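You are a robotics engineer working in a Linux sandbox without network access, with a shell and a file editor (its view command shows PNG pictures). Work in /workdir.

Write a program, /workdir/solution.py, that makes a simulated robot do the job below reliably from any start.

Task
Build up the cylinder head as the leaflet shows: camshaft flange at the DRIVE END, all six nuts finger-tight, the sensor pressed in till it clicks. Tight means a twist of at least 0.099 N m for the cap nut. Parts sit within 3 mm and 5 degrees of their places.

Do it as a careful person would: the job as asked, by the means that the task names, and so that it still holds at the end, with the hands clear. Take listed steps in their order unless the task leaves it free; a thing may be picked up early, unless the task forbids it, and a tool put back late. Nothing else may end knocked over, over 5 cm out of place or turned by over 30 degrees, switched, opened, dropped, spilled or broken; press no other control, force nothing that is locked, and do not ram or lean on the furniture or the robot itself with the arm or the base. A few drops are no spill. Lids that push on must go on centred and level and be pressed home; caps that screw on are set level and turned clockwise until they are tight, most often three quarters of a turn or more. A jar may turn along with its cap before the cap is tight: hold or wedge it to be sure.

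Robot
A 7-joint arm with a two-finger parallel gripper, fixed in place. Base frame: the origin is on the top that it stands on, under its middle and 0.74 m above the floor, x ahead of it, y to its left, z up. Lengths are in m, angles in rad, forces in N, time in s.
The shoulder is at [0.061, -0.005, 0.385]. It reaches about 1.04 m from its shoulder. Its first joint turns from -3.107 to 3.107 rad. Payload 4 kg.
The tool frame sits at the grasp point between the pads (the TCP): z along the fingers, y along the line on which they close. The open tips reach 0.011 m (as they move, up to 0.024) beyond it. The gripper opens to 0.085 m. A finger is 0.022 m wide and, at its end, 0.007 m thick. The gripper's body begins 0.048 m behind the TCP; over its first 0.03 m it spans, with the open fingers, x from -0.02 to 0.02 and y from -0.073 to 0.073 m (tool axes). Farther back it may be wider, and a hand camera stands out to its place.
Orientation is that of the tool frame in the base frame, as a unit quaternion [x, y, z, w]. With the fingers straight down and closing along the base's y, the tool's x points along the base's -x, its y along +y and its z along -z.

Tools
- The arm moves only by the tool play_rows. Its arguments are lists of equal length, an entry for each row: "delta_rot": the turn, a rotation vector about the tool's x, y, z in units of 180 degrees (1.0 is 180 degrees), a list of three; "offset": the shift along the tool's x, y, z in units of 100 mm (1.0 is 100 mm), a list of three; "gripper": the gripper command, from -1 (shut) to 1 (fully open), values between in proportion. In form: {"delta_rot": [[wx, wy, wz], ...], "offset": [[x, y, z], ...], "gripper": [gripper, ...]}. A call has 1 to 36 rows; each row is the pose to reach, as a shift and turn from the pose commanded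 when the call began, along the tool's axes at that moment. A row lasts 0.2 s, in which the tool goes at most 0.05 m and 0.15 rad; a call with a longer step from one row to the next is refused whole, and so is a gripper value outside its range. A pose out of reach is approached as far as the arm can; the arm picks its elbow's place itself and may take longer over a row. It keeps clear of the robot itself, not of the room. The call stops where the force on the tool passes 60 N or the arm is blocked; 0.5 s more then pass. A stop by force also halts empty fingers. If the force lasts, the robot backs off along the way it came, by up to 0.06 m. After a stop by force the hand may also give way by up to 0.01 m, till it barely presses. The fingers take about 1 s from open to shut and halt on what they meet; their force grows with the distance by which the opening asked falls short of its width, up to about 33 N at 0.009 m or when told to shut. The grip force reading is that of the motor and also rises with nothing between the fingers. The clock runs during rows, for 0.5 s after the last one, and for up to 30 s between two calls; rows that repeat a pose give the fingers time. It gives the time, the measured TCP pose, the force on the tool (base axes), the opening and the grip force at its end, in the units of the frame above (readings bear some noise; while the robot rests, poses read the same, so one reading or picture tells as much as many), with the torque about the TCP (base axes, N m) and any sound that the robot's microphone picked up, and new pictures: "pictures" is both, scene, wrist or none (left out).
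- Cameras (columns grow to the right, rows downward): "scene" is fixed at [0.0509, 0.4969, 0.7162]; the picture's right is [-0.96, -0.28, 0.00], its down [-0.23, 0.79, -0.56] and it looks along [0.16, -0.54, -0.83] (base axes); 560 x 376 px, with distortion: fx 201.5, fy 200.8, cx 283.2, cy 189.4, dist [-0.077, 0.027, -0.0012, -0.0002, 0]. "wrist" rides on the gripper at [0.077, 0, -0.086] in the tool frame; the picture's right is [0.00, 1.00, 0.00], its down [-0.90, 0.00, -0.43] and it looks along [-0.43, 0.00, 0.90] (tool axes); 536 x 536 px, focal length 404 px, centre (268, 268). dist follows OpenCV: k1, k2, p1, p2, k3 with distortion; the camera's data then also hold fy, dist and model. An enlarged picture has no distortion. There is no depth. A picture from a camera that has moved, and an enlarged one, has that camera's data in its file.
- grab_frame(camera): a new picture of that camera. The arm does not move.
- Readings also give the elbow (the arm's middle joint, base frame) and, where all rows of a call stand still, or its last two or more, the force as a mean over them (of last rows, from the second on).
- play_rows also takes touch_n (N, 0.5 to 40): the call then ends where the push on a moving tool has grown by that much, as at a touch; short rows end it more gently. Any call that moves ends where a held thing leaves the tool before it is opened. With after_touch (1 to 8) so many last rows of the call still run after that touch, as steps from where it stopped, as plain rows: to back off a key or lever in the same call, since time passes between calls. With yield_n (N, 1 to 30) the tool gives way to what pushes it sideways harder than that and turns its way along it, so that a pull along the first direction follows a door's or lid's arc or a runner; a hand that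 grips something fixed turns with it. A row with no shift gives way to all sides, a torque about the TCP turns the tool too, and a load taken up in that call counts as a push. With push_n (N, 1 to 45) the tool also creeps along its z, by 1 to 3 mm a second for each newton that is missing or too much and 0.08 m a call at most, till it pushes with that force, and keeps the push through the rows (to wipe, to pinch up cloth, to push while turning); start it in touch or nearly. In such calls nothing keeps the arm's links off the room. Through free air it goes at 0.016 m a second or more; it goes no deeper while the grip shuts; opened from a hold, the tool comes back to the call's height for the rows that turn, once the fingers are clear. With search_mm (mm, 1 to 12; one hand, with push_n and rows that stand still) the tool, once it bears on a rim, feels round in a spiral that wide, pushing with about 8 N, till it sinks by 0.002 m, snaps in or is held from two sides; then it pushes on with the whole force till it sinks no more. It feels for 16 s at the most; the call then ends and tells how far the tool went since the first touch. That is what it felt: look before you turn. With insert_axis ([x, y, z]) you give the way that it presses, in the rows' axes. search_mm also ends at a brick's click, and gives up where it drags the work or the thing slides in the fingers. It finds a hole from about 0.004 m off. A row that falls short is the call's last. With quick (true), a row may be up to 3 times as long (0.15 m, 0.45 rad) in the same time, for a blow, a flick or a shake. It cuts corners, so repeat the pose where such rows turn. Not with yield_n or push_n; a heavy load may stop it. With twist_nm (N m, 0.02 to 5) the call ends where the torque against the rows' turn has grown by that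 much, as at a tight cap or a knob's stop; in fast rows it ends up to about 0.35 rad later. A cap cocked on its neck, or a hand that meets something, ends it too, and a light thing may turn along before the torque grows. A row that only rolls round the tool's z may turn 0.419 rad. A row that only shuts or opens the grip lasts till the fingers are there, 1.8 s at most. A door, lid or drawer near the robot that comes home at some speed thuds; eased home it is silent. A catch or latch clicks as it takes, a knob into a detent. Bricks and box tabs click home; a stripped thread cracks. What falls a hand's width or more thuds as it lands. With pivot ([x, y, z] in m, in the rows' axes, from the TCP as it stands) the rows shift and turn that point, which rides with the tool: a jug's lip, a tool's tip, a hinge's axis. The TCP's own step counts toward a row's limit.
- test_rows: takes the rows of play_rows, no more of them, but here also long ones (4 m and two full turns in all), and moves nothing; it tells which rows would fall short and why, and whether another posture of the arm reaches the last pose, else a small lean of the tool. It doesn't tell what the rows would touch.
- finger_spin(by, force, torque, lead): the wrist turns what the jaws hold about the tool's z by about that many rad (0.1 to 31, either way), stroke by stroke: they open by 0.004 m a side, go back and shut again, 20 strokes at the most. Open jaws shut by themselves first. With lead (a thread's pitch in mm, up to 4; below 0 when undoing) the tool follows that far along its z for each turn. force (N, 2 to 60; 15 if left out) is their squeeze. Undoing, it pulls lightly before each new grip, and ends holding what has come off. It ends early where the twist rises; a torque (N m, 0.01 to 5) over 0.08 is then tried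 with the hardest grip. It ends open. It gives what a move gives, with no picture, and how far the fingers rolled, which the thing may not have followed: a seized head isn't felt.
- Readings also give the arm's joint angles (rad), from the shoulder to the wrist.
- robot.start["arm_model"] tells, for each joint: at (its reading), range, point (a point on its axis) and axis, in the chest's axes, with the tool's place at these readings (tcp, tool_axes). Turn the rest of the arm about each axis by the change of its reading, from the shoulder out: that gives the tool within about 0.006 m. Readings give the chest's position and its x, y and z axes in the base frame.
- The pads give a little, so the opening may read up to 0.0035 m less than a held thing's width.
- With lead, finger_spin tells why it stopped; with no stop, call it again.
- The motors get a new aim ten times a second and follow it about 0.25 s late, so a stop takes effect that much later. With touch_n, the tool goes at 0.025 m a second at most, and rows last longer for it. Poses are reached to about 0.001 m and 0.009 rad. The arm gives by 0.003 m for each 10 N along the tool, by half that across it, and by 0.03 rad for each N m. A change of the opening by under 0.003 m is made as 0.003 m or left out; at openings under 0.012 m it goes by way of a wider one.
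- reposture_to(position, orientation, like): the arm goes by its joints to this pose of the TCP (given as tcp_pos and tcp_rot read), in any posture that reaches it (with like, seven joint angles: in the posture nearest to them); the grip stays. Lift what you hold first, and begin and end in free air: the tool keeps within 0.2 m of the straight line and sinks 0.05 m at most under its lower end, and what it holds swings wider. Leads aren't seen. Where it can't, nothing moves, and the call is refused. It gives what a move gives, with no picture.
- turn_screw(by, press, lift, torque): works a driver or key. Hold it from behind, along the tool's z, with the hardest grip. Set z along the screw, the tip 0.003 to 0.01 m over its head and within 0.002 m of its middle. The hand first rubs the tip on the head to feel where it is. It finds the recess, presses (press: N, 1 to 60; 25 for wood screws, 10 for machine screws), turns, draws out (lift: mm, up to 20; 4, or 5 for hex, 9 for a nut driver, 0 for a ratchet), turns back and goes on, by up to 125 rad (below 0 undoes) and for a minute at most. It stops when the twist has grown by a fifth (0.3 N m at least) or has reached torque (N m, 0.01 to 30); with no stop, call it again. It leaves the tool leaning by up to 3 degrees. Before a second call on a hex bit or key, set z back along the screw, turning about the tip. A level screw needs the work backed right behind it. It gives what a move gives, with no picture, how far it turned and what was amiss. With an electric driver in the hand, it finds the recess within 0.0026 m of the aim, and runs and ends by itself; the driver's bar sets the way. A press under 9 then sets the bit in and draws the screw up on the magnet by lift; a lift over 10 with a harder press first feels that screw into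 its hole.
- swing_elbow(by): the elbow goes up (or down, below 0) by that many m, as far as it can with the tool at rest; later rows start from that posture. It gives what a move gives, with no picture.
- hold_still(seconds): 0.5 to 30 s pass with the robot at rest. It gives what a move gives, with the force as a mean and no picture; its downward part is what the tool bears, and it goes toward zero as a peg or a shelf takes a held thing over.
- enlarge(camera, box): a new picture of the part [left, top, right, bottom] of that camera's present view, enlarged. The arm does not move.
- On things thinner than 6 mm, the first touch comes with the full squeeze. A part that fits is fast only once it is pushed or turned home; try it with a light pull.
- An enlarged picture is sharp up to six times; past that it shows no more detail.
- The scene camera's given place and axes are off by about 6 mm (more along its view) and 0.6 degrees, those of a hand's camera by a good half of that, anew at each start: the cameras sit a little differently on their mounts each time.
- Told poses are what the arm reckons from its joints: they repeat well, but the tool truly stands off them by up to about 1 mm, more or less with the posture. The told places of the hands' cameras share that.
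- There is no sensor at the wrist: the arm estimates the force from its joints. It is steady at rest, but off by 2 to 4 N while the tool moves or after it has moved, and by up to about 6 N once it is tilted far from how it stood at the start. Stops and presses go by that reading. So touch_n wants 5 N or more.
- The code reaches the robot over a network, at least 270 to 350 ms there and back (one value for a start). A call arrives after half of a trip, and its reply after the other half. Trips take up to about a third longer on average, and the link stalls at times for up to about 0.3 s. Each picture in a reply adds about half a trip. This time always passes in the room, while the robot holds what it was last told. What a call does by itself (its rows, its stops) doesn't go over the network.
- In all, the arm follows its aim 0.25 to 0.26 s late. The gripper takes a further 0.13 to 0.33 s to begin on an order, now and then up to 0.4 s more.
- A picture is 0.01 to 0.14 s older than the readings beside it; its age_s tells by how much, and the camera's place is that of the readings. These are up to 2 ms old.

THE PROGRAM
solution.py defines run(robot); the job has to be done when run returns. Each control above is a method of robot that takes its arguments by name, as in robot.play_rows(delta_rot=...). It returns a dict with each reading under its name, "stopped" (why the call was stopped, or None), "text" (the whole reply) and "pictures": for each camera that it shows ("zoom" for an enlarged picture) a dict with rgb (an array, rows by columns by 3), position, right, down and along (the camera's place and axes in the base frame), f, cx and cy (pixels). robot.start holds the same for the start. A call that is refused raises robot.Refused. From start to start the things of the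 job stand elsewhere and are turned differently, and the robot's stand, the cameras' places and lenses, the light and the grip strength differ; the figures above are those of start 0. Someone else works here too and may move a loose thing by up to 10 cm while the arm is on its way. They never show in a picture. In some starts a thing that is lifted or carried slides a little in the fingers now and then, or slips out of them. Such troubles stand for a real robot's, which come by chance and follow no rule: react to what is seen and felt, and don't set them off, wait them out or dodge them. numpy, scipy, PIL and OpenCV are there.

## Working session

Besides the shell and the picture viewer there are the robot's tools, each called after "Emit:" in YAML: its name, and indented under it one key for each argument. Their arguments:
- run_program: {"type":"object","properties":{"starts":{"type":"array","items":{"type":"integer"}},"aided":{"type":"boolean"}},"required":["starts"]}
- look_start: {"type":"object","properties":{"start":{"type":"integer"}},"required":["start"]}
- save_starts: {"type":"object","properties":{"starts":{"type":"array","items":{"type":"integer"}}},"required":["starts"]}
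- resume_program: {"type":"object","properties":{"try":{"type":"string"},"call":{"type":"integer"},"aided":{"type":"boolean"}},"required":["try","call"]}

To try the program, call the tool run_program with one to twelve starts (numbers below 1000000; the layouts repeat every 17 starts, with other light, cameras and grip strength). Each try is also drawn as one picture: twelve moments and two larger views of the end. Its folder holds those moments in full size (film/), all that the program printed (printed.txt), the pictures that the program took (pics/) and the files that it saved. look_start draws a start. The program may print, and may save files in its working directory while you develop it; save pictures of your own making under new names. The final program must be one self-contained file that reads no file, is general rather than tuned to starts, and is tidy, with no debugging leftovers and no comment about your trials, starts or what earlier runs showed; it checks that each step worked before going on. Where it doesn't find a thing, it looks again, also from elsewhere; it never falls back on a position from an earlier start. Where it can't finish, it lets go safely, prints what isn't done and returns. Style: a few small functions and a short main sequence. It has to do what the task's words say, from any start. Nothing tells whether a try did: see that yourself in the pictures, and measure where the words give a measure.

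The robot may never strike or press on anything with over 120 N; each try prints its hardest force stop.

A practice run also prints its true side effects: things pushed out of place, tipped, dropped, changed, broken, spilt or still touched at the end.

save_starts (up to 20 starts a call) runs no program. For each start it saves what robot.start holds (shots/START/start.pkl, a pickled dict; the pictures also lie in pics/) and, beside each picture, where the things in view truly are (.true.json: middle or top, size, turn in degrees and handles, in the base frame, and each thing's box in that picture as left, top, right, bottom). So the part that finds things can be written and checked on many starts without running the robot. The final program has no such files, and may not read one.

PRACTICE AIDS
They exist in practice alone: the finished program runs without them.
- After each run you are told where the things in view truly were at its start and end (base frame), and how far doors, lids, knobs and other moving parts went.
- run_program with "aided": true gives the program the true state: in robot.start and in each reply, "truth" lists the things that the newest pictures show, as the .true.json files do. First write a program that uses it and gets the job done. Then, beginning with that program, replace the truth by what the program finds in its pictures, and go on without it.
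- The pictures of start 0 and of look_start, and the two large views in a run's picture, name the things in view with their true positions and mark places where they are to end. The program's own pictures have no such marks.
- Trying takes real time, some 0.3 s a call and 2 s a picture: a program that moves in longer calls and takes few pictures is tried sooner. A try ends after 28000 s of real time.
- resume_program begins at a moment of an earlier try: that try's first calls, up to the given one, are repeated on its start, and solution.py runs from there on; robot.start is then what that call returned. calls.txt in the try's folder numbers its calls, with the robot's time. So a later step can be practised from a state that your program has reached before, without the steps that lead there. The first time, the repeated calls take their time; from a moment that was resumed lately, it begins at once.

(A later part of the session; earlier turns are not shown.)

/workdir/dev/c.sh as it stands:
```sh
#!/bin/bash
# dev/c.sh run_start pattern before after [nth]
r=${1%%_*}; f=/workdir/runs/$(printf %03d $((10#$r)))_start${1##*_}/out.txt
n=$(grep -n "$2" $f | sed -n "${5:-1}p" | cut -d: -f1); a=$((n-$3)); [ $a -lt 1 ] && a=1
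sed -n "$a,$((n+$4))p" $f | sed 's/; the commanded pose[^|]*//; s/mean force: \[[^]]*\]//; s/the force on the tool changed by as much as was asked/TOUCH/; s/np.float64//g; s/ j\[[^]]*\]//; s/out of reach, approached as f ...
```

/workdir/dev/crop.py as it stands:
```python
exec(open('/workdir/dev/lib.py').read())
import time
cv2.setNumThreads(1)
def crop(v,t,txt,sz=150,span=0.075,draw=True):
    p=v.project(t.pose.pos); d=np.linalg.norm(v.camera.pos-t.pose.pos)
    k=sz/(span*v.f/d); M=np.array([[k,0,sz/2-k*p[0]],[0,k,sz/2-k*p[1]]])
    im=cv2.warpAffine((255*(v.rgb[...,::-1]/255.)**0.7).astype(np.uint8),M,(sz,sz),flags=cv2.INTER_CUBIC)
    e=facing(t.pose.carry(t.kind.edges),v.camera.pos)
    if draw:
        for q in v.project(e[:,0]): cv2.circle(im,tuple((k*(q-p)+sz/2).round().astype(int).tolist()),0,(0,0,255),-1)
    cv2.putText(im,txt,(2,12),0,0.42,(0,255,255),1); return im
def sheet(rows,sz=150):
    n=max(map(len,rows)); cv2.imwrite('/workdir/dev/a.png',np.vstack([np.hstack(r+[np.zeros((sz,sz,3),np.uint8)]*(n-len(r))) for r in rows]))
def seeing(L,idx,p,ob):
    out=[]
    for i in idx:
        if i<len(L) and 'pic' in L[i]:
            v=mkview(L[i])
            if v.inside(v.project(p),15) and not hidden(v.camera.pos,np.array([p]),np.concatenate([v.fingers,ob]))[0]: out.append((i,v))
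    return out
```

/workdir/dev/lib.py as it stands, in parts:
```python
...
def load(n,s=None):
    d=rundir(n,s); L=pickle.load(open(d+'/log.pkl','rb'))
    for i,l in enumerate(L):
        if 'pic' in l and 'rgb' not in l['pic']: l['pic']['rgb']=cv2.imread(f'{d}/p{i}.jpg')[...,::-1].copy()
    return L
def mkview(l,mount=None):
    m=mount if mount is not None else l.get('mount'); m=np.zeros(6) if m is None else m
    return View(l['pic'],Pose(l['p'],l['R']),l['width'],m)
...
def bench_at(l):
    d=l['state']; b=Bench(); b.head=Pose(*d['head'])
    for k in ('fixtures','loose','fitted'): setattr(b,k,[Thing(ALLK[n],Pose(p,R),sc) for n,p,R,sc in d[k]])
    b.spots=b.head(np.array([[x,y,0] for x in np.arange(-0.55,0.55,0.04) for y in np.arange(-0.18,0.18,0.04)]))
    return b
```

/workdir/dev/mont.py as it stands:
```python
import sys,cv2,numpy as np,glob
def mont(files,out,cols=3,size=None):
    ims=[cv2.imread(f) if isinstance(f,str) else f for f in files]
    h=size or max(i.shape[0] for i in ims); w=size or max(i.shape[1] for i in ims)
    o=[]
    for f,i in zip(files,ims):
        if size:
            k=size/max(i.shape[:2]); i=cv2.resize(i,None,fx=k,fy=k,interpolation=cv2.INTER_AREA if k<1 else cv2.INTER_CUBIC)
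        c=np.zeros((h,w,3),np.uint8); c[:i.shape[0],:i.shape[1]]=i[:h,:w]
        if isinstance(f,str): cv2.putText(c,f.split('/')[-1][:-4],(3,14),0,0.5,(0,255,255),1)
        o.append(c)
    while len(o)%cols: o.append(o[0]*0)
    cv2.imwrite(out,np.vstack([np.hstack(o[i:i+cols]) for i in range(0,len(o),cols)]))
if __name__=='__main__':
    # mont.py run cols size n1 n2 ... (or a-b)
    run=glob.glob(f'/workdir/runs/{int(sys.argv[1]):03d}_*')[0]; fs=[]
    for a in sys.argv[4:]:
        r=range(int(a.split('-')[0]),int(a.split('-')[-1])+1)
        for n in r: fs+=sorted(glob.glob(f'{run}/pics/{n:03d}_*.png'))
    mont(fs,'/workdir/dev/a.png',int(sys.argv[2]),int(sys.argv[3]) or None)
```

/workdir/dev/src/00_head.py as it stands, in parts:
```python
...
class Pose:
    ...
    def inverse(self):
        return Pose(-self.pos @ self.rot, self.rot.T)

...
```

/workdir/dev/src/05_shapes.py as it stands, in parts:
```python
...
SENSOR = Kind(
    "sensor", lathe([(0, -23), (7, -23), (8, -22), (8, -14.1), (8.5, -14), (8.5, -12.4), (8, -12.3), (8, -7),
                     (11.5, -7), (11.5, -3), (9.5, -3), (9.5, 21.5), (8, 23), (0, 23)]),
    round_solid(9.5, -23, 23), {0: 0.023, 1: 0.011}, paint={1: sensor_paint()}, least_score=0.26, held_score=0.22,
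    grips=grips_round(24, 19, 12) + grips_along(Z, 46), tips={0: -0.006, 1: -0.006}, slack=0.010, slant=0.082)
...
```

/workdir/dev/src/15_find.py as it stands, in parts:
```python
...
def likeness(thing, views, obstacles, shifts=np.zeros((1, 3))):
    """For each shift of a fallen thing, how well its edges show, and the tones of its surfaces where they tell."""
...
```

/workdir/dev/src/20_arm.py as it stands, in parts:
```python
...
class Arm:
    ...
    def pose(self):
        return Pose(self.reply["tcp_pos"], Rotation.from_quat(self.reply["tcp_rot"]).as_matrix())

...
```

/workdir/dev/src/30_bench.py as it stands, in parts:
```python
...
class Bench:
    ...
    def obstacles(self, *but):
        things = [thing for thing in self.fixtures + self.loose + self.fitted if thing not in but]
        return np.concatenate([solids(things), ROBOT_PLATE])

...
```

Emit:
run_program:
  starts: [19,18,30,33,49,43,45,48,37,24,34,44]

```text
start 19: the program ran to its end; ended at 1968 s after 745 calls; force stops 0; side effects: none; picture: runs/030_start19/film.png
truly, at the start (base frame, m): bucket tappet middle [0.245, -0.166, 0.016], turned -172.0 degrees; bucket tappet middle [0.382, -0.227, 0.016], turned 163.0 degrees; bucket tappet middle [0.141, -0.119, 0.013], turned 46.0 degrees; bucket tappet middle [0.446, -0.327, 0.013], turned 39.0 degrees; bucket tappet middle [0.285, -0.238, 0.016], turned 20.0 degrees; bucket tappet middle [0.171, -0.318, 0.013], turned -23.0 degrees; camshaft middle [0.409, 0.182, 0.034], turned 89.0 degrees; bearing cap middle [0.384, 0.729, 0.011], turned -10.0 degrees; bearing cap middle [0.423, 0.504, 0.014], turned 154.0 degrees; bearing cap middle [0.17, 0.428, 0.011], turned 167.0 degrees; cap nut middle [0.339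, 0.535, 0.009], turned 132.0 degrees; cap nut middle [0.247, 0.567, 0.009], turned 144.0 degrees; cap nut middle [0.393, 0.575, 0.009], turned -180.0 degrees; cap nut middle [0.311, 0.613, 0.009], turned -13.0 degrees; cap nut middle [0.353, 0.595, 0.009], turned -138.0 degrees; cap nut middle [0.223, 0.693, 0.006], turned -173.0 degrees
truly, at the end (base frame, m): bucket tappet middle [0.275, 0.286, 0.092], turned -157.0 degrees; bucket tappet middle [0.275, 0.098, 0.092], turned -31.0 degrees; bucket tappet middle [0.275, 0.358, 0.092], turned -29.0 degrees; bucket tappet middle [0.275, 0.062, 0.092], turned 130.0 degrees; bucket tappet middle [0.275, 0.25, 0.092], turned 155.0 degrees; bucket tappet middle [0.275, 0.322, 0.092], turned -1.0 degrees; camshaft middle [0.275, 0.197, 0.131], turned 90.0 degrees; bearing cap middle [0.274, 0.211, 0.142], turned 90.0 degrees; bearing cap middle [0.274, 0.022, 0.142], turned -90.0 degrees; bearing cap middle [0.275, 0.399, 0.142], turned 90.0 degrees; cap nut middle [0.249, 0.398, 0.159], turned 76.0 degrees; cap nut middle [0.301, 0.21, 0.159], turned 147.0 degrees; cap nut middle [0.249, 0.21, 0.159], turned 137.0 degrees; cap nut middle [0.301, 0.398, 0.159], turned 177.0 degrees; camshaft sensor middle [0.229, 0.34, 0.102], turned -146.0 degrees; cylinder head leaflet middle [0.002, 0.467, 0.133], turned 82.0 degrees
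there is no room to take the sensor; trying again
there is no room to take the sensor; trying again
there is no room to take the sensor; trying again
 real 1692 calls 745

start 18: the program ran to its end; ended at 1791 s after 765 calls; force stops 0; side effects: none; picture: runs/030_start18/film.png
truly, at the start (base frame, m): bucket tappet middle [0.36, -0.146, 0.016], turned -60.0 degrees; bucket tappet middle [0.498, -0.02, 0.013], turned 10.0 degrees; bucket tappet middle [0.499, -0.193, 0.013], turned 151.0 degrees; bucket tappet middle [0.427, -0.122, 0.016], turned 80.0 degrees; bucket tappet middle [0.383, -0.271, 0.013], turned -2.0 degrees; bucket tappet middle [0.285, -0.314, 0.013], turned -40.0 degrees; bucket tappet middle [0.172, 0.243, 0.013], turned -22.0 degrees; bucket tappet middle [0.145, -0.138, 0.013], turned -25.0 degrees; camshaft middle [0.393, 0.177, 0.034], turned 86.0 degrees; bearing cap middle [0.306, 0.686, 0.013], turned 124.0 degrees; bearing cap middle [0.098, 0.549, 0.011], turned 0.0 degrees; bearing cap middle [0.359, 0.536, 0.014], turned 172.0 degrees; cap nut middle [0.259, 0.493, 0.009], turned 175.0 degrees; cap nut middle [0.245, 0.535, 0.009], turned -104.0 degrees; cap nut middle [0.251, 0.622, 0.009], turned 171.0 degrees; cap nut middle [0.304, 0.59, 0.009], turned 102.0 degrees
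truly, at the end (base frame, m): bucket tappet middle [0.275, 0.062, 0.092], turned 30.0 degrees; bucket tappet middle [0.275, 0.286, 0.092], turned 68.0 degrees; bucket tappet middle [0.275, 0.098, 0.092], turned 155.0 degrees; bucket tappet middle [0.275, 0.25, 0.092], turned 69.0 degrees; bucket tappet middle [0.275, 0.134, 0.092], turned 91.0 degrees; bucket tappet middle [0.275, 0.322, 0.092], turned -108.0 degrees; bucket tappet middle [0.275, 0.359, 0.092], turned -80.0 degrees; camshaft middle [0.275, 0.197, 0.131], turned 90.0 degrees; bearing cap middle [0.276, 0.21, 0.142], turned -90.0 degrees; bearing cap middle [0.275, 0.022, 0.142], turned 90.0 degrees; bearing cap middle [0.275, 0.398, 0.142], turned -90.0 degrees; cap nut middle [0.249, 0.398, 0.159], turned -128.0 degrees; cap nut middle [0.301, 0.022, 0.159], turned 88.0 degrees; cap nut middle [0.301, 0.21, 0.159], turned -107.0 degrees; cap nut middle [0.249, 0.21, 0.159], turned -11.0 degrees; cap nut middle [0.249, 0.022, 0.159], turned 83.0 degrees
the tappet slipped out of the fingers; trying again
the tappet slipped out of the fingers; trying again
the tappet slipped out of the fingers; trying again
the bearing cap slipped out of the fingers; trying again
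the nut slipped out of the fingers; trying again
the nut slipped out of the fingers; trying again
 real 1557 calls 765

start 30: the program ran to its end; ended at 1663 s after 686 calls; force stops 0; side effects: none; picture: runs/030_start30/film.png
truly, at the start (base frame, m): bucket tappet middle [0.134, -0.263, 0.016], turned -75.0 degrees; bucket tappet middle [0.288, -0.361, 0.016], turned 114.0 degrees; bucket tappet middle [0.224, -0.288, 0.016], turned -87.0 degrees; bucket tappet middle [0.109, -0.427, 0.013], turned -171.0 degrees; bucket tappet middle [0.018, -0.261, 0.013], turned -128.0 degrees; bucket tappet middle [0.19, -0.237, 0.016], turned 124.0 degrees; bucket tappet middle [0.37, -0.219, 0.013], turned 160.0 degrees; bucket tappet middle [0.219, -0.181, 0.016], turned 24.0 degrees; camshaft middle [0.576, -0.117, 0.034], turned 45.0 degrees; bearing cap middle [0.634, 0.288, 0.013], turned 70.0 degrees; bearing cap middle [0.816, 0.143, 0.014], turned 35.0 degrees; bearing cap middle [0.836, 0.339, 0.011], turned -145.0 degrees; cap nut middle [0.677, 0.183, 0.009], turned 18.0 degrees; cap nut middle [0.624, 0.193, 0.009], turned 19.0 degrees; cap nut middle [0.769, 0.105, 0.009], turned -5.0 degrees; cap nut middle [0.734, 0.187, 0.009], turned 8.0 degrees
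truly, at the end (base frame, m): bucket tappet middle [0.395, -0.064, 0.092], turned 29.0 degrees; bucket tappet middle [0.37, -0.09, 0.092], turned -157.0 degrees; bucket tappet middle [0.477, 0.017, 0.092], turned 17.0 degrees; bucket tappet middle [0.421, -0.039, 0.092], turned 24.0 degrees; bucket tappet middle [0.344, -0.116, 0.092], turned 51.0 degrees; bucket tappet middle [0.503, 0.042, 0.092], turned -100.0 degrees; bucket tappet middle [0.554, 0.094, 0.092], turned 114.0 degrees; bucket tappet middle [0.528, 0.068, 0.092], turned 173.0 degrees; camshaft middle [0.44, -0.02, 0.131], turned 45.0 degrees; bearing cap middle [0.316, -0.143, 0.142], turned 45.0 degrees; bearing cap middle [0.449, -0.011, 0.142], turned 45.0 degrees; bearing cap middle [0.582, 0.122, 0.142], turned 45.0 degrees; cap nut middle [0.334, -0.162, 0.159], turned -16.0 degrees; cap nut middle [0.564, 0.141, 0.159], turned 6.0 degrees; cap nut middle [0.298, -0.125, 0.159], turned -147.0 degrees; cap nut middle [0.431, 0.008, 0.159], turned 65.0 degrees
the tappet is not where it was; trying again
 real 1416 calls 686

start 33: the program ran to its end; ended at 2518 s after 996 calls; force stops 2, the hardest at 136 N; side effects: none; picture: runs/030_start33/film.png
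truly, at the start (base frame, m): bucket tappet middle [0.178, -0.209, 0.013], turned 43.0 degrees; bucket tappet middle [0.439, -0.268, 0.013], turned 122.0 degrees; bucket tappet middle [0.467, -0.116, 0.016], turned 12.0 degrees; bucket tappet middle [0.201, -0.056, 0.013], turned 96.0 degrees; bucket tappet middle [0.369, -0.138, 0.016], turned -6.0 degrees; bucket tappet middle [0.291, -0.292, 0.013], turned -177.0 degrees; bucket tappet middle [0.487, -0.332, 0.013], turned 42.0 degrees; bucket tappet middle [0.369, -0.283, 0.013], turned 66.0 degrees; camshaft middle [0.506, 0.197, 0.034], turned 85.0 degrees; bearing cap middle [0.365, 0.514, 0.014], turned 156.0 degrees; bearing cap middle [0.478, 0.722, 0.011], turned -119.0 degrees; bearing cap middle [0.473, 0.624, 0.014], turned 180.0 degrees; cap nut middle [0.461, 0.554, 0.009], turned 129.0 degrees; cap nut middle [0.447, 0.507, 0.009], turned 13.0 degrees; cap nut middle [0.231, 0.723, 0.006], turned -38.0 degrees; cap nut middle [0.216, 0.543, 0.006], turned -94.0 degrees
truly, at the end (base frame, m): bucket tappet middle [0.325, 0.322, 0.092], turned -116.0 degrees; bucket tappet middle [0.325, 0.358, 0.092], turned 68.0 degrees; bucket tappet middle [0.325, 0.25, 0.092], turned -167.0 degrees; bucket tappet middle [0.325, 0.286, 0.092], turned -146.0 degrees; camshaft middle [0.325, 0.198, 0.131], turned 90.0 degrees; bearing cap middle [0.324, 0.398, 0.142], turned 90.0 degrees; cap nut middle [0.299, 0.398, 0.159], turned -142.0 degrees; cap nut middle [0.351, 0.398, 0.159], turned -151.0 degrees; cylinder head leaflet middle [0.065, 0.603, 0.133], turned 93.0 degrees; camshaft rest middle [0.506, 0.207, 0.019], turned 85.0 degrees
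the fingers did not close well on the sensor; trying again
there is no room to take the sensor; trying again
the sensor is not where it was; trying again
the sensor is not where it was; trying again
the sensor is not where it was; trying again
the fingers did not close well on the sensor; trying again
the sensor is not where it was; trying again
Stopped: the sensor would not go into its place. Not fitted: {'sensor': 1}
 real 2182 calls 996

start 49: the program ran to its end; ended at 1736 s after 683 calls; force stops 0; side effects: none; picture: runs/030_start49/film.png
truly, at the start (base frame, m): bucket tappet middle [0.468, -0.135, 0.016], turned -94.0 degrees; bucket tappet middle [0.399, -0.065, 0.016], turned 16.0 degrees; bucket tappet middle [0.433, -0.306, 0.013], turned 105.0 degrees; bucket tappet middle [0.36, -0.164, 0.016], turned -143.0 degrees; bucket tappet middle [0.539, 0.116, 0.013], turned -103.0 degrees; bucket tappet middle [0.196, -0.138, 0.013], turned -25.0 degrees; bucket tappet middle [0.28, -0.193, 0.016], turned -123.0 degrees; bucket tappet middle [0.334, -0.276, 0.013], turned -97.0 degrees; camshaft middle [0.466, 0.189, 0.034], turned 92.0 degrees; bearing cap middle [0.393, 0.452, 0.012], turned -93.0 degrees; bearing cap middle [0.466, 0.567, 0.014], turned 177.0 degrees; bearing cap middle [0.503, 0.686, 0.011], turned -73.0 degrees; cap nut middle [0.296, 0.485, 0.009], turned -132.0 degrees; cap nut middle [0.309, 0.589, 0.009], turned -67.0 degrees; camshaft rest middle [0.466, 0.199, 0.019], turned 92.0 degrees
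truly, at the end (base frame, m): bucket tappet middle [0.325, 0.358, 0.092], turned -150.0 degrees; bucket tappet middle [0.325, 0.286, 0.092], turned 7.0 degrees; bucket tappet middle [0.325, 0.322, 0.092], turned -58.0 degrees; bucket tappet middle [0.325, 0.25, 0.092], turned 27.0 degrees; camshaft middle [0.325, 0.197, 0.131], turned 90.0 degrees; bearing cap middle [0.324, 0.399, 0.142], turned -90.0 degrees; bearing cap middle [0.325, 0.022, 0.142], turned -90.0 degrees; bearing cap middle [0.325, 0.21, 0.142], turned 90.0 degrees; cap nut middle [0.351, 0.022, 0.159], turned -90.0 degrees; cap nut middle [0.299, 0.022, 0.159], turned 140.0 degrees; cap nut middle [0.351, 0.21, 0.159], turned 30.0 degrees; cap nut middle [0.299, 0.398, 0.159], turned -70.0 degrees; cap nut middle [0.299, 0.21, 0.159], turned 3.0 degrees; cap nut middle [0.351, 0.398, 0.159], turned 119.0 degrees; camshaft sensor middle [0.279, 0.34, 0.102], turned 5.0 degrees; cylinder head leaflet middle [0.002, 0.463, 0.133], turned 74.0 degrees
 real 1512 calls 683

start 43: the program ran to its end; ended at 1744 s after 693 calls; force stops 0; side effects: none; picture: runs/030_start43/film.png
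truly, at the start (base frame, m): bucket tappet middle [0.346, -0.099, 0.016], turned 142.0 degrees; bucket tappet middle [0.193, -0.146, 0.013], turned -179.0 degrees; bucket tappet middle [0.412, 0.159, 0.013], turned -42.0 degrees; bucket tappet middle [0.393, -0.271, 0.013], turned 179.0 degrees; bucket tappet middle [0.477, -0.019, 0.016], turned -37.0 degrees; bucket tappet middle [0.546, -0.01, 0.013], turned -68.0 degrees; bucket tappet middle [0.249, -0.044, 0.015], turned 83.0 degrees; bucket tappet middle [0.495, -0.236, 0.013], turned -88.0 degrees; camshaft middle [0.495, 0.27, 0.034], turned 93.0 degrees; bearing cap middle [0.341, 0.574, 0.014], turned -12.0 degrees; bearing cap middle [0.365, 0.758, 0.011], turned 72.0 degrees; bearing cap middle [0.436, 0.595, 0.014], turned 14.0 degrees; cap nut middle [0.177, 0.49, 0.006], turned 59.0 degrees; cap nut middle [0.329, 0.656, 0.009], turned 107.0 degrees; cap nut middle [0.299, 0.621, 0.009], turned -68.0 degrees; cap nut middle [0.37, 0.682, 0.009], turned -162.0 degrees
truly, at the end (base frame, m): bucket tappet middle [0.325, 0.372, 0.092], turned -98.0 degrees; bucket tappet middle [0.325, 0.299, 0.092], turned -57.0 degrees; bucket tappet middle [0.325, 0.408, 0.092], turned -116.0 degrees; bucket tappet middle [0.325, 0.336, 0.092], turned -76.0 degrees; camshaft middle [0.325, 0.247, 0.131], turned 90.0 degrees; bearing cap middle [0.325, 0.448, 0.142], turned -90.0 degrees; bearing cap middle [0.324, 0.26, 0.142], turned 90.0 degrees; cap nut middle [0.351, 0.448, 0.159], turned -62.0 degrees; cap nut middle [0.351, 0.26, 0.159], turned 137.0 degrees; cap nut middle [0.299, 0.448, 0.159], turned -42.0 degrees; camshaft sensor middle [0.279, 0.39, 0.102], turned 52.0 degrees; camshaft rest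 middle [0.494, 0.28, 0.019], turned 93.0 degrees; cylinder head leaflet middle [-0.021, 0.545, 0.133], turned 100.0 degrees
 real 1522 calls 693

start 45: the program ran to its end; ended at 1784 s after 733 calls; force stops 0; side effects: none; picture: runs/030_start45/film.png
truly, at the start (base frame, m): bucket tappet middle [0.382, -0.397, 0.013], turned 49.0 degrees; bucket tappet middle [0.041, -0.469, 0.015], turned 36.0 degrees; bucket tappet middle [0.308, -0.457, 0.013], turned 94.0 degrees; bucket tappet middle [0.207, -0.584, 0.013], turned 87.0 degrees; bucket tappet middle [0.018, -0.316, 0.013], turned -56.0 degrees; bucket tappet middle [0.373, -0.225, 0.013], turned -163.0 degrees; bucket tappet middle [0.08, -0.553, 0.013], turned 10.0 degrees; bucket tappet middle [0.07, -0.195, 0.013], turned -105.0 degrees; camshaft middle [0.453, -0.24, 0.034], turned 45.0 degrees; bearing cap middle [0.576, -0.003, 0.013], turned 81.0 degrees; bearing cap middle [0.76, 0.051, 0.014], turned -38.0 degrees; cap nut middle [0.579, 0.134, 0.009], turned 31.0 degrees; cap nut middle [0.599, 0.066, 0.009], turned 87.0 degrees; cap nut middle [0.647, 0.041, 0.009], turned -144.0 degrees; cap nut middle [0.557, 0.22, 0.006], turned 37.0 degrees; cap nut middle [0.765, 0.124, 0.006], turned -31.0 degrees
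truly, at the end (base frame, m): bucket tappet middle [0.396, -0.063, 0.092], turned -175.0 degrees; bucket tappet middle [0.315, -0.145, 0.092], turned 154.0 degrees; bucket tappet middle [0.263, -0.196, 0.092], turned 23.0 degrees; bucket tappet middle [0.371, -0.089, 0.092], turned 175.0 degrees; bucket tappet middle [0.239, -0.221, 0.092], turned -133.0 degrees; bucket tappet middle [0.447, -0.012, 0.092], turned -88.0 degrees; bucket tappet middle [0.289, -0.171, 0.092], turned 114.0 degrees; bucket tappet middle [0.422, -0.038, 0.092], turned 1.0 degrees; camshaft middle [0.334, -0.126, 0.131], turned 45.0 degrees; bearing cap middle [0.21, -0.25, 0.142], turned 44.0 degrees; bearing cap middle [0.476, 0.016, 0.142], turned 45.0 degrees; bearing cap middle [0.343, -0.116, 0.142], turned 45.0 degrees; cap nut middle [0.192, -0.231, 0.159], turned -91.0 degrees; cap nut middle [0.457, 0.035, 0.159], turned 60.0 degrees; cap nut middle [0.228, -0.268, 0.159], turned 156.0 degrees; cap nut middle [0.361, -0.135, 0.159], turned -110.0 degrees
 real 1552 calls 733

start 48: the program ran to its end; ended at 524 s after 239 calls; force stops 0; side effects: none; picture: runs/030_start48/film.png
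truly, at the start (base frame, m): bucket tappet middle [0.11, -0.452, 0.013], turned -82.0 degrees; bucket tappet middle [0.198, -0.377, 0.016], turned 31.0 degrees; bucket tappet middle [0.377, -0.385, 0.013], turned 117.0 degrees; bucket tappet middle [0.35, -0.256, 0.013], turned -121.0 degrees; bucket tappet middle [0.444, -0.333, 0.013], turned 43.0 degrees; bucket tappet middle [0.273, -0.355, 0.016], turned -7.0 degrees; bucket tappet middle [0.281, -0.278, 0.016], turned 131.0 degrees; bucket tappet middle [0.112, -0.212, 0.013], turned -63.0 degrees; camshaft middle [0.524, -0.169, 0.034], turned 45.0 degrees; bearing cap middle [0.756, 0.054, 0.014], turned -167.0 degrees; bearing cap middle [0.688, 0.119, 0.014], turned 51.0 degrees; bearing cap middle [0.885, 0.194, 0.011], turned 6.0 degrees; cap nut middle [0.605, 0.183, 0.009], turned -59.0 degrees; cap nut middle [0.617, 0.149, 0.009], turned 5.0 degrees; cap nut middle [0.655, 0.207, 0.009], turned 108.0 degrees; cap nut middle [0.716, 0.253, 0.009], turned 85.0 degrees
truly, at the end (base frame, m): bucket tappet middle [0.309, -0.151, 0.092], turned 36.0 degrees; bucket tappet middle [0.385, -0.074, 0.092], turned -169.0 degrees; bucket tappet middle [0.518, 0.058, 0.092], turned -17.0 degrees; bucket tappet middle [0.467, 0.008, 0.092], turned 134.0 degrees; bucket tappet middle [0.335, -0.125, 0.092], turned 112.0 degrees; bucket tappet middle [0.493, 0.033, 0.092], turned -77.0 degrees; bucket tappet middle [0.442, -0.018, 0.092], turned 41.0 degrees; camshaft middle [0.423, -0.037, 0.131], turned -135.0 degrees; bearing cap middle [0.756, 0.054, 0.014], turned -167.0 degrees; bearing cap middle [0.688, 0.119, 0.014], turned 51.0 degrees; bearing cap middle [0.885, 0.194, 0.011], turned 6.0 degrees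; cap nut middle [0.605, 0.183, 0.009], turned -59.0 degrees; cap nut middle [0.617, 0.149, 0.009], turned 5.0 degrees; cap nut middle [0.655, 0.207, 0.009], turned 108.0 degrees; cap nut middle [0.716, 0.253, 0.009], turned 85.0 degrees; cap nut middle [0.801, 0.274, 0.006], turned 140.0 degrees
the camshaft lies end for end; trying again
the fingers met something above the camshaft; trying again
the fingers met something above the camshaft; trying again
the fingers met something above the camshaft; trying again
Stopped: no camshaft is to be seen. Not fitted: {'camshaft': 1, 'bearing cap': 3, 'nut': 6, 'sensor': 1}
 real 585 calls 239

start 37: the program ran to its end; ended at 1662 s after 651 calls; force stops 0; side effects: none; picture: runs/030_start37/film.png
truly, at the start (base frame, m): bucket tappet middle [0.554, -0.235, 0.013], turned -45.0 degrees; bucket tappet middle [0.403, -0.119, 0.016], turned 9.0 degrees; bucket tappet middle [0.228, -0.089, 0.013], turned 43.0 degrees; bucket tappet middle [0.273, -0.354, 0.013], turned -27.0 degrees; bucket tappet middle [0.418, -0.191, 0.016], turned -12.0 degrees; bucket tappet middle [0.547, -0.119, 0.013], turned 39.0 degrees; bucket tappet middle [0.393, -0.247, 0.016], turned -26.0 degrees; bucket tappet middle [0.461, -0.346, 0.013], turned -126.0 degrees; camshaft middle [0.519, 0.188, 0.034], turned 91.0 degrees; bearing cap middle [0.16, 0.58, 0.011], turned -20.0 degrees; bearing cap middle [0.466, 0.487, 0.014], turned 33.0 degrees; bearing cap middle [0.398, 0.402, 0.013], turned -62.0 degrees; cap nut middle [0.295, 0.492, 0.009], turned 114.0 degrees; cap nut middle [0.128, 0.381, 0.006], turned -72.0 degrees; cap nut middle [0.407, 0.47, 0.009], turned 145.0 degrees; cap nut middle [0.38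, 0.567, 0.009], turned 35.0 degrees
truly, at the end (base frame, m): bucket tappet middle [0.325, 0.2, 0.092], turned 60.0 degrees; bucket tappet middle [0.325, 0.308, 0.092], turned 130.0 degrees; bucket tappet middle [0.325, 0.272, 0.092], turned -149.0 degrees; bucket tappet middle [0.325, 0.236, 0.092], turned -38.0 degrees; camshaft middle [0.325, 0.147, 0.131], turned 90.0 degrees; bearing cap middle [0.325, 0.16, 0.142], turned 90.0 degrees; bearing cap middle [0.325, -0.028, 0.142], turned 90.0 degrees; bearing cap middle [0.325, 0.348, 0.142], turned -90.0 degrees; cap nut middle [0.351, 0.348, 0.159], turned 28.0 degrees; cap nut middle [0.351, -0.028, 0.159], turned -152.0 degrees; cap nut middle [0.351, 0.16, 0.159], turned 148.0 degrees; cap nut middle [0.299, -0.028, 0.159], turned 17.0 degrees; cap nut middle [0.299, 0.348, 0.159], turned -43.0 degrees; camshaft sensor middle [0.279, 0.29, 0.102], turned -23.0 degrees; camshaft rest middle [0.518, 0.198, 0.019], turned 91.0 degrees; cylinder head leaflet middle [-0.034, 0.484, 0.133], turned 90.0 degrees
the fingers did not close well on the tappet; trying again
 real 1505 calls 651

start 24: the program ran to its end; ended at 1778 s after 718 calls; force stops 0; side effects: none; picture: runs/030_start24/film.png
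truly, at the start (base frame, m): bucket tappet middle [0.449, -0.026, 0.016], turned 147.0 degrees; bucket tappet middle [0.2, -0.011, 0.013], turned -89.0 degrees; bucket tappet middle [0.41, 0.052, 0.013], turned -152.0 degrees; bucket tappet middle [0.357, -0.23, 0.013], turned -48.0 degrees; bucket tappet middle [0.427, -0.094, 0.016], turned -123.0 degrees; bucket tappet middle [0.529, -0.073, 0.015], turned -171.0 degrees; bucket tappet middle [0.36, -0.142, 0.016], turned 124.0 degrees; bucket tappet middle [0.413, 0.136, 0.013], turned 13.0 degrees; camshaft middle [0.506, 0.24, 0.034], turned 86.0 degrees; bearing cap middle [0.45, 0.517, 0.013], turned 23.0 degrees; bearing cap middle [0.181, 0.38, 0.011], turned -94.0 degrees; bearing cap middle [0.402, 0.791, 0.011], turned -165.0 degrees; cap nut middle [0.329, 0.59, 0.009], turned 85.0 degrees; cap nut middle [0.373, 0.549, 0.009], turned 88.0 degrees; cap nut middle [0.37, 0.638, 0.009], turned 141.0 degrees; cap nut middle [0.393, 0.585, 0.009], turned -93.0 degrees
truly, at the end (base frame, m): bucket tappet middle [0.325, 0.408, 0.092], turned 147.0 degrees; bucket tappet middle [0.325, 0.336, 0.092], turned 73.0 degrees; bucket tappet middle [0.325, 0.3, 0.092], turned -128.0 degrees; bucket tappet middle [0.325, 0.372, 0.092], turned 86.0 degrees; camshaft middle [0.325, 0.247, 0.131], turned 90.0 degrees; bearing cap middle [0.325, 0.073, 0.142], turned 90.0 degrees; bearing cap middle [0.325, 0.449, 0.142], turned 90.0 degrees; bearing cap middle [0.325, 0.26, 0.142], turned -90.0 degrees; cap nut middle [0.299, 0.072, 0.159], turned -43.0 degrees; cap nut middle [0.351, 0.072, 0.159], turned 34.0 degrees; cap nut middle [0.299, 0.448, 0.159], turned 154.0 degrees; cap nut middle [0.351, 0.448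, 0.159], turned -32.0 degrees; cap nut middle [0.351, 0.26, 0.159], turned -150.0 degrees; camshaft sensor middle [0.279, 0.39, 0.102], turned 123.0 degrees; cylinder head leaflet middle [-0.037, 0.465, 0.133], turned 80.0 degrees; camshaft rest middle [0.506, 0.249, 0.019], turned 86.0 degrees
 real 1569 calls 718

start 34: the program ran to its end; ended at 1770 s after 737 calls; force stops 0; side effects: none; picture: runs/030_start34/film.png
truly, at the start (base frame, m): bucket tappet middle [0.505, -0.169, 0.016], turned -159.0 degrees; bucket tappet middle [0.389, -0.349, 0.013], turned -80.0 degrees; bucket tappet middle [0.433, -0.189, 0.016], turned -93.0 degrees; bucket tappet middle [0.312, -0.278, 0.016], turned -126.0 degrees; bucket tappet middle [0.276, -0.183, 0.016], turned 174.0 degrees; bucket tappet middle [0.54, -0.277, 0.013], turned 99.0 degrees; bucket tappet middle [0.366, -0.203, 0.016], turned 55.0 degrees; bucket tappet middle [0.452, -0.247, 0.016], turned 88.0 degrees; camshaft middle [0.487, 0.122, 0.034], turned 86.0 degrees; bearing cap middle [0.505, 0.463, 0.014], turned -74.0 degrees; bearing cap middle [0.279, 0.572, 0.014], turned -102.0 degrees; bearing cap middle [0.464, 0.544, 0.014], turned 39.0 degrees; cap nut middle [0.419, 0.482, 0.009], turned -143.0 degrees; cap nut middle [0.317, 0.483, 0.009], turned -24.0 degrees; cap nut middle [0.306, 0.519, 0.009], turned 104.0 degrees; cap nut middle [0.295, 0.638, 0.006], turned -93.0 degrees
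truly, at the end (base frame, m): bucket tappet middle [0.325, 0.237, 0.092], turned 146.0 degrees; bucket tappet middle [0.325, 0.272, 0.092], turned -38.0 degrees; bucket tappet middle [0.325, 0.2, 0.092], turned -141.0 degrees; bucket tappet middle [0.325, 0.309, 0.092], turned -145.0 degrees; camshaft middle [0.325, 0.147, 0.131], turned 90.0 degrees; bearing cap middle [0.325, 0.349, 0.142], turned -90.0 degrees; bearing cap middle [0.325, 0.161, 0.142], turned 90.0 degrees; bearing cap middle [0.325, -0.028, 0.142], turned -90.0 degrees; cap nut middle [0.299, -0.028, 0.159], turned -160.0 degrees; cap nut middle [0.351, 0.16, 0.159], turned -90.0 degrees; cap nut middle [0.299, 0.348, 0.159], turned 50.0 degrees; cap nut middle [0.351, 0.348, 0.159], turned -70.0 degrees; cap nut middle [0.351, -0.028, 0.159], turned -179.0 degrees; camshaft sensor middle [0.279, 0.29, 0.102], turned 83.0 degrees; cylinder head leaflet middle [0.031, 0.478, 0.133], turned 82.0 degrees; camshaft rest middle [0.488, 0.132, 0.019], turned 86.0 degrees
the tappet slipped out of the fingers; trying again
the bearing cap slipped out of the fingers; trying again
 real 1498 calls 737

start 44: the program ran to its end; ended at 1667 s after 680 calls; force stops 0; side effects: none; picture: runs/030_start44/film.png
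truly, at the start (base frame, m): bucket tappet middle [0.483, -0.173, 0.016], turned -114.0 degrees; bucket tappet middle [0.501, -0.252, 0.013], turned -165.0 degrees; bucket tappet middle [0.419, 0.188, 0.013], turned 89.0 degrees; bucket tappet middle [0.421, 0.065, 0.013], turned 33.0 degrees; bucket tappet middle [0.396, -0.098, 0.016], turned -45.0 degrees; bucket tappet middle [0.206, 0.055, 0.013], turned -62.0 degrees; bucket tappet middle [0.195, -0.118, 0.013], turned -113.0 degrees; bucket tappet middle [0.406, -0.035, 0.016], turned 136.0 degrees; camshaft middle [0.507, 0.277, 0.034], turned 91.0 degrees; bearing cap middle [0.46, 0.587, 0.014], turned -170.0 degrees; bearing cap middle [0.467, 0.679, 0.014], turned -138.0 degrees; bearing cap middle [0.243, 0.52, 0.011], turned -161.0 degrees; cap nut middle [0.378, 0.581, 0.009], turned 1.0 degrees; cap nut middle [0.36, 0.547, 0.009], turned 100.0 degrees; cap nut middle [0.295, 0.555, 0.009], turned 27.0 degrees; cap nut middle [0.469, 0.766, 0.006], turned 167.0 degrees
truly, at the end (base frame, m): bucket tappet middle [0.325, 0.372, 0.092], turned 165.0 degrees; bucket tappet middle [0.325, 0.408, 0.092], turned 139.0 degrees; bucket tappet middle [0.325, 0.336, 0.092], turned 74.0 degrees; bucket tappet middle [0.325, 0.3, 0.092], turned -60.0 degrees; camshaft middle [0.325, 0.247, 0.131], turned 90.0 degrees; bearing cap middle [0.324, 0.072, 0.142], turned 90.0 degrees; bearing cap middle [0.324, 0.26, 0.142], turned 90.0 degrees; bearing cap middle [0.324, 0.448, 0.142], turned 90.0 degrees; cap nut middle [0.351, 0.26, 0.159], turned -35.0 degrees; cap nut middle [0.351, 0.448, 0.159], turned -7.0 degrees; cap nut middle [0.299, 0.448, 0.159], turned 43.0 degrees; camshaft sensor middle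 [0.279, 0.39, 0.102], turned 104.0 degrees; cylinder head leaflet middle [0.052, 0.458, 0.133], turned 73.0 degrees; camshaft rest middle [0.505, 0.286, 0.019], turned 91.0 degrees
 real 1440 calls 680
```

```bash
cd /workdir; grep -n "stopped\|^[a-zA-Z]\| plan sensor\| look sensor" runs/030_start33/out.txt | grep -v "changed by as much\|twist" | sed 's/np.float64//g' | cut -c1-210 | head -70
```

```text
844: look sensor [(0.48), (0.48)] [-1.  0. -1. -0. -0.  6.]
845: plan sensor q1 c41 w48 False False
848: look sensor [(0.45), (0.45)] [ 0. -0. -0. -0.  0. -2.]
852:  [678] move<carry  n2 t1682 H[-267.7,10.3,58.9] L45 F[-3,4,1] w0.0 e-5 j[-0.6,0.7,-0.2] stopped in row 2: the held thing left the tool; the commanded pose is now the measured one
853:the sensor slipped out of the fingers; trying again
869: look sensor [(0.28)] [ 0.  0. -1.  0. -0. -6.]
870: plan sensor q1 c20 w19 True False
873: look sensor [(0.26)] [   -7.    23.    -0.    -1.    -0. -3011.]
874:the sensor is not where it was; trying again
888: look sensor [(0.32), (0.32)] [ 0.  0. -1.  0. -0.  8.]
889: plan sensor q1 c21 w19 True False
892: look sensor [(0.28)] [   -7.    23.    -0.     1.     0. -3011.]
893: plan sensor q1 c38 w0 True False
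896: look sensor [(0.26)] [    7.   -24.     0. -2186.  -490.  1763.]
897:the sensor is not where it was; trying again
911: look sensor [(0.3), (0.31)] [ -1.   0.  -0.   0.  -0. 138.]
912: plan sensor q1 c20 w19 True False
915: look sensor [(0.26)] [   -9.    23.    -0.    16.     5. -3010.]
916: plan sensor q1 c37 w0 True False
919: look sensor [(0.25)] [    9.   -23.     0. -2232.  -603.  1888.]
920:the sensor is not where it was; trying again
939: plan sensor q0 c27 w19 True True
942: look sensor [(0.0)] [0. 0. 0. 0. 0. 0.]
943:the sensor is not where it was; trying again
951: plan sensor q0 c27 w19 True True
955: look sensor [(0.42), (0.41)] [-3. -0.  1.  0.  0. -8.]
959:  [763] travel<carry  n6 t1938 H[188.0,44.0,166.2] L2 F[-4,-4,19] w20.0 e-6 j[0.3,0.7,1.8] stops so far: 1, the hardest at 65 N | stopped in row 3: the force on the tool passed its limit at 65 N (the readin
960:stopped in row 3: the force on the tool passed its limit at 65 N (the readings are from after the stop); the commanded pose is now the measured one; putting it down
961:  [764] travel<carry  n16 t1939 H[196.5,35.8,231.5] L2 F[-2,1,0] w0.0 e-6 j[0.2,0.9,1.8] stops so far: 1, the hardest at 65 N | stopped in row 3: the held thing left the tool; the commanded pose is now the 
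964:the sensor was let go on the way; trying again
972: plan sensor q0 c24 w19 True True
975: look sensor [(0.1)] [ 1. -4. -0. -0. -0.  0.]
976:the sensor is not where it was; trying again
984: plan sensor q0 c16 w19 True True
987: look sensor [(0.15)] [  3.  -2.  -2.  -0.  -0. -16.]
988:the sensor is not where it was; trying again
1007: plan sensor q0 c29 w19 True True
1011: look sensor [(0.41), (0.39)] [ 1. -0.  2.  0.  0. -3.]
1015:  [809] travel<carry  n6 t2043 H[188.2,39.4,189.6] L1 F[-2,2,12] w0.0 e-6 j[0.2,0.8,1.9] stops so far: 1, the hardest at 65 N | stopped in row 3: the held thing left the tool; the commanded pose is now the
1016:the sensor slipped out of the fingers; trying again
1017:  [810] fit_part<run  n2 t2044 H[187.1,40.8,231.3] L2 F[-1,2,0] w0.0 e-6 j[0.2,0.9,1.9] stops so far: 1, the hardest at 65 N | stopped in row 2: the held thing left the tool; the commanded pose is now the 
1040: plan sensor q0 c31 w19 True True
1043: look sensor [(0.0)] [0. 0. 0. 0. 0. 0.]
1044:the sensor is not where it was; trying again
1052: plan sensor q0 c39 w19 True True
1056: look sensor [(0.44)] [ 3. -1.  1.  0.  0.  5.]
1062:the fingers did not close well on the sensor; trying again
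1070: plan sensor q0 c31 w19 True True
1073: look sensor [(0.43), (0.44)] [  0.  -0.   1.   0.   0. -29.]
1079:the fingers did not close well on the sensor; trying again
1097: plan sensor q0 c26 w19 True True
1101: look sensor [(0.42), (0.41)] [1. 0. 0. 0. 0. 6.]
1105:  [887] travel<carry  n6 t2229 H[190.5,39.4,189.6] L1 F[0,3,11] w0.0 e-4 j[0.1,0.8,2.0] stops so far: 2, the hardest at 136 N | stopped in row 3: the force on the tool passed its limit at 136 N (the readin
1106:the sensor slipped out of the fingers; trying again
1107:  [888] fit_part<run  n2 t2231 H[187.7,42.2,228.0] L2 F[-1,2,-1] w0.0 e-4 j[0.1,0.9,2.0] stops so far: 2, the hardest at 136 N | stopped in row 2: the held thing left the tool; the commanded pose is now th
1130: plan sensor q0 c30 w19 True True
1133: look sensor [(0.3)] [ 0. -3.  0. -0. -0.  1.]
1134: plan sensor q0 c33 w19 True True
1138: look sensor [(0.43), (0.39)] [ 2.  2. -1.  0.  0. 14.]
1144:the fingers did not close well on the sensor; trying again
1152:there is no room to take the sensor; trying again
1160: plan sensor q0 c15 w19 True True
1164: look sensor [(0.14)] [ 1. -0. -2. -0.  0. -5.]
1165:the sensor is not where it was; trying again
1183: plan sensor q0 c26 w19 True True
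1186: look sensor [(0.0)] [0. 0. 0. 0. 0. 0.]
1187:the sensor is not where it was; trying again
1195: plan sensor q0 c93 w19 True True
1198: look sensor [(0.3)] [-1. -4.  1. -0.  0. -2.]
1199: plan sensor q0 c44 w19 True True
```

```bash
cd /workdir && W=150 dev/c.sh 30_33 'plan sensor' 8 32 | grep -v "travel<view"; sed -n 950,961p runs/030_start33/out.txt | cut -c1-130; python3 - <<'E'
exec(open('/workdir/dev/lib.py').read())
L=load(30,33); last=None
for i,l in enumerate(L[:-1]):
    b=bench_at(l) if l['state'] else None
    for t in b.loose:
        if t.kind is SENSOR:
            s=f"{(b.head.inverse()(t.pose.pos)*1000).round()} {(b.head.rot.T@t.pose.rot[:,2]).round(2)} {t.score:.2f}"
            if s!=last and i<135: print(i,s)
            last=s
print([(t.kind.name,(b.head.inverse()(t.pose.pos)*1000).round()) for t in b.fixtures])
E
```

```text
  [666] raise_elbow<travel swing_elbow [0.2,0.4,0.1,2.3,0.3,0.6,-2.4] t1650 H[-241.8,15.1,183.6] L13 F[-2,1,2] w85.3 e1 OOR: row 1
  [667] pic 85 view_spot
  [669] raise_elbow<travel swing_elbow [-0.3,0.6,-0.1,2.0,-0.0,0.7,-0.3] t1656 H[-271.7,-55.8,166.7] L12 F[-3,2,1] w85.3 e-2 OOR: row 1
  [670] pic 86 view_spot
  [672] pic 87 view_spot
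 look sensor [(0.48), (0.48)] [-1.  0. -1. -0. -0.  6.]
 plan sensor q1 c41 w48 False False
  [673] travel<approach  n8 t1669 H[-242.7,10.7,83.4] L45 F[-2,2,1] w64.4 e-6 
  [674] pic 88 approach
 look sensor [(0.45), (0.45)] [ 0. -0. -0. -0.  0. -2.]
  [675] move<grasp  n1 t1676 H[-243.6,9.9,68.9] L45 F[-2,2,1] w64.4 e-6 
  [676] feel<grasp touch_n=8 n5 t1678 H[-243.1,10.2,28.5] L45 F[-2,2,2] w64.4 e-6 
  [677] grip<grasp  n1 t1681 H[-243.3,10.1,28.7] L45 F[-2,2,2] w33.9 e-6 
  [678] move<carry  n2 t1682 H[-267.7,10.3,58.9] L45 F[-3,4,1] w0.0 e-5 stopped in row 2: the held thing left the tool
the sensor slipped out of the fingers; trying again
  [679] fit_part<run  n2 t1684 H[-267.6,10.6,113.6] L45 F[-3,3,-1] w0.0 e-4 
  [681] pic 89 view_spot
  [683] raise_elbow<travel swing_elbow [0.2,0.4,0.2,2.2,0.4,0.8,-2.4] t1692 H[-311.6,-5.9,229.4] L25 F[-3,1,1] w85.3 e2 OOR: row 1
  [684] pic 90 view_spot
  [686] pic 91 view_spot
  [688] pic 92 view_spot
  [690] raise_elbow<travel swing_elbow [-0.4,0.6,-0.2,2.0,0.1,0.7,-0.3] t1711 H[-273.9,-59.1,167.0] L12 F[-3,2,2] w85.3 e-4 OOR: row 1
  [691] pic 93 view_spot
  [693] pic 94 view_spot
 look sensor [(0.28)] [ 0.  0. -1.  0. -0. -6.]
 plan sensor q1 c20 w19 True False
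  [694] travel<approach  n7 t1722 H[-258.8,1.8,84.4] L45 F[-3,3,1] w35.7 e-5 
  [695] pic 95 approach
 look sensor [(0.26)] [   -7.    23.    -0.    -1.    -0. -3011.]
the sensor is not where it was; trying again
  [696] fit_part<run  n2 t1730 H[-258.4,2.2,140.6] L45 F[-3,1,0] w35.7 e-5 
  [698] pic 96 view_spot
  [756] pic 123 view_spot
 plan sensor q0 c27 w19 True True
  [757] travel<approach  n17 t1927 H[188.5,38.8,202.3] L0 F[-1,2,1] w34.8 e-17 j[0.8,1.0,1.4] 
  [758] raise_elbow<travel swing_elbow [0.8,0.6,-0.3,1.8,0.3,0.8,1.8] t1929 H[188.6,39.2,202.1] L0 F[-2,1,1] w34.8 e-6 j[0.3,0.8,1
  [759] pic 124 approach
 look sensor [np.float64(0.42), np.float64(0.41)] [-3. -0.  1.  0.  0. -8.]
  [760] move<grasp  n1 t1932 H[188.3,42.6,187.7] L0 F[-1,1,1] w34.8 e-6 j[0.3,0.8,1.8] 
  [761] feel<grasp touch_n=8 n4 t1934 H[188.4,43.4,147.3] L0 F[-2,1,1] w34.8 e-6 j[0.3,0.7,1.8] 
  [762] grip<grasp  n1 t1936 H[188.4,43.2,147.6] L0 F[-1,2,2] w20.3 e-6 j[0.3,0.7,1.8] mean force: [-1.4, 1.2, 1.55]
  [763] travel<carry  n6 t1938 H[188.0,44.0,166.2] L2 F[-4,-4,19] w20.0 e-6 j[0.3,0.7,1.8] stops so far: 1, the hardest at 65 N | 
stopped in row 3: the force on the tool passed its limit at 65 N (the readings are from after the stop); the commanded pose is now
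  [764] travel<carry  n16 t1939 H[196.5,35.8,231.5] L2 F[-2,1,0] w0.0 e-6 j[0.2,0.9,1.8] stops so far: 1, the hardest at 65 N | st
15 [-236.   10.   12.] [-0.53 -0.85 -0.08] 0.35
88 [-236.   11.   11.] [-0.52 -0.85 -0.08] 0.35
92 [-238.    7.   12.] [-0.97 -0.22 -0.08] 0.33
95 [-237.    6.   12.] [-0.97 -0.22 -0.08] 0.33
99 [-237.    7.   12.] [-0.97 -0.21 -0.08] 0.44
102 [-237.    7.   11.] [-0.97 -0.22 -0.08] 0.44
103 [-214.   14.   11.] [ 0.94  0.34 -0.08] 0.44
107 [-237.    6.   11.] [-0.99 -0.09 -0.08] 0.33
110 [-237.    7.   11.] [-0.97 -0.23 -0.08] 0.33
111 [-214.   16.   11.] [ 0.93  0.35 -0.08] 0.33
120 [188.  39. 119.] [ 0. -0.  1.] 0.42
124 [188.  35. 117.] [0. 0. 1.] 0.30
128 [198. -78.  24.] [-0. -0.  1.] 0.33
132 [  98. -160.   24.] [-0. -0.  1.] 0.28
[('cylinder head', array([0., 0., 0.])), ('leaflet', array([410., 171.,   1.])), ('sensor stand', array([-288.,  -17.,   12.])), ('camshaft rest', array([  -3., -182.,    0.]))]
```

```bash
cd /workdir && export OMP_NUM_THREADS=1 OPENBLAS_NUM_THREADS=1 && cat > /tmp/s33.py <<'E'
exec(open('/workdir/dev/crop.py').read())
L=load(30,33)
rows=[]
for n,idx in ((88,(85,86,87,88)),(95,(89,90,91,92,93,94,95))):
    b=bench_at(L[n]); t=[t for t in b.loose if t.kind is SENSOR][0]; ob=b.obstacles(t)
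    rows.append([crop(mkview(L[i]),t,f'{i} {likeness(t,[mkview(L[i])],ob)[0]:.2f}',200,0.09,False) for i in idx])
rows.append([crop(mkview(L[i]),t,f'{i}',200,0.09,True) for i in idx])
sheet(rows,200)
E
python3 /tmp/s33.py
```

```text
(no output)
```

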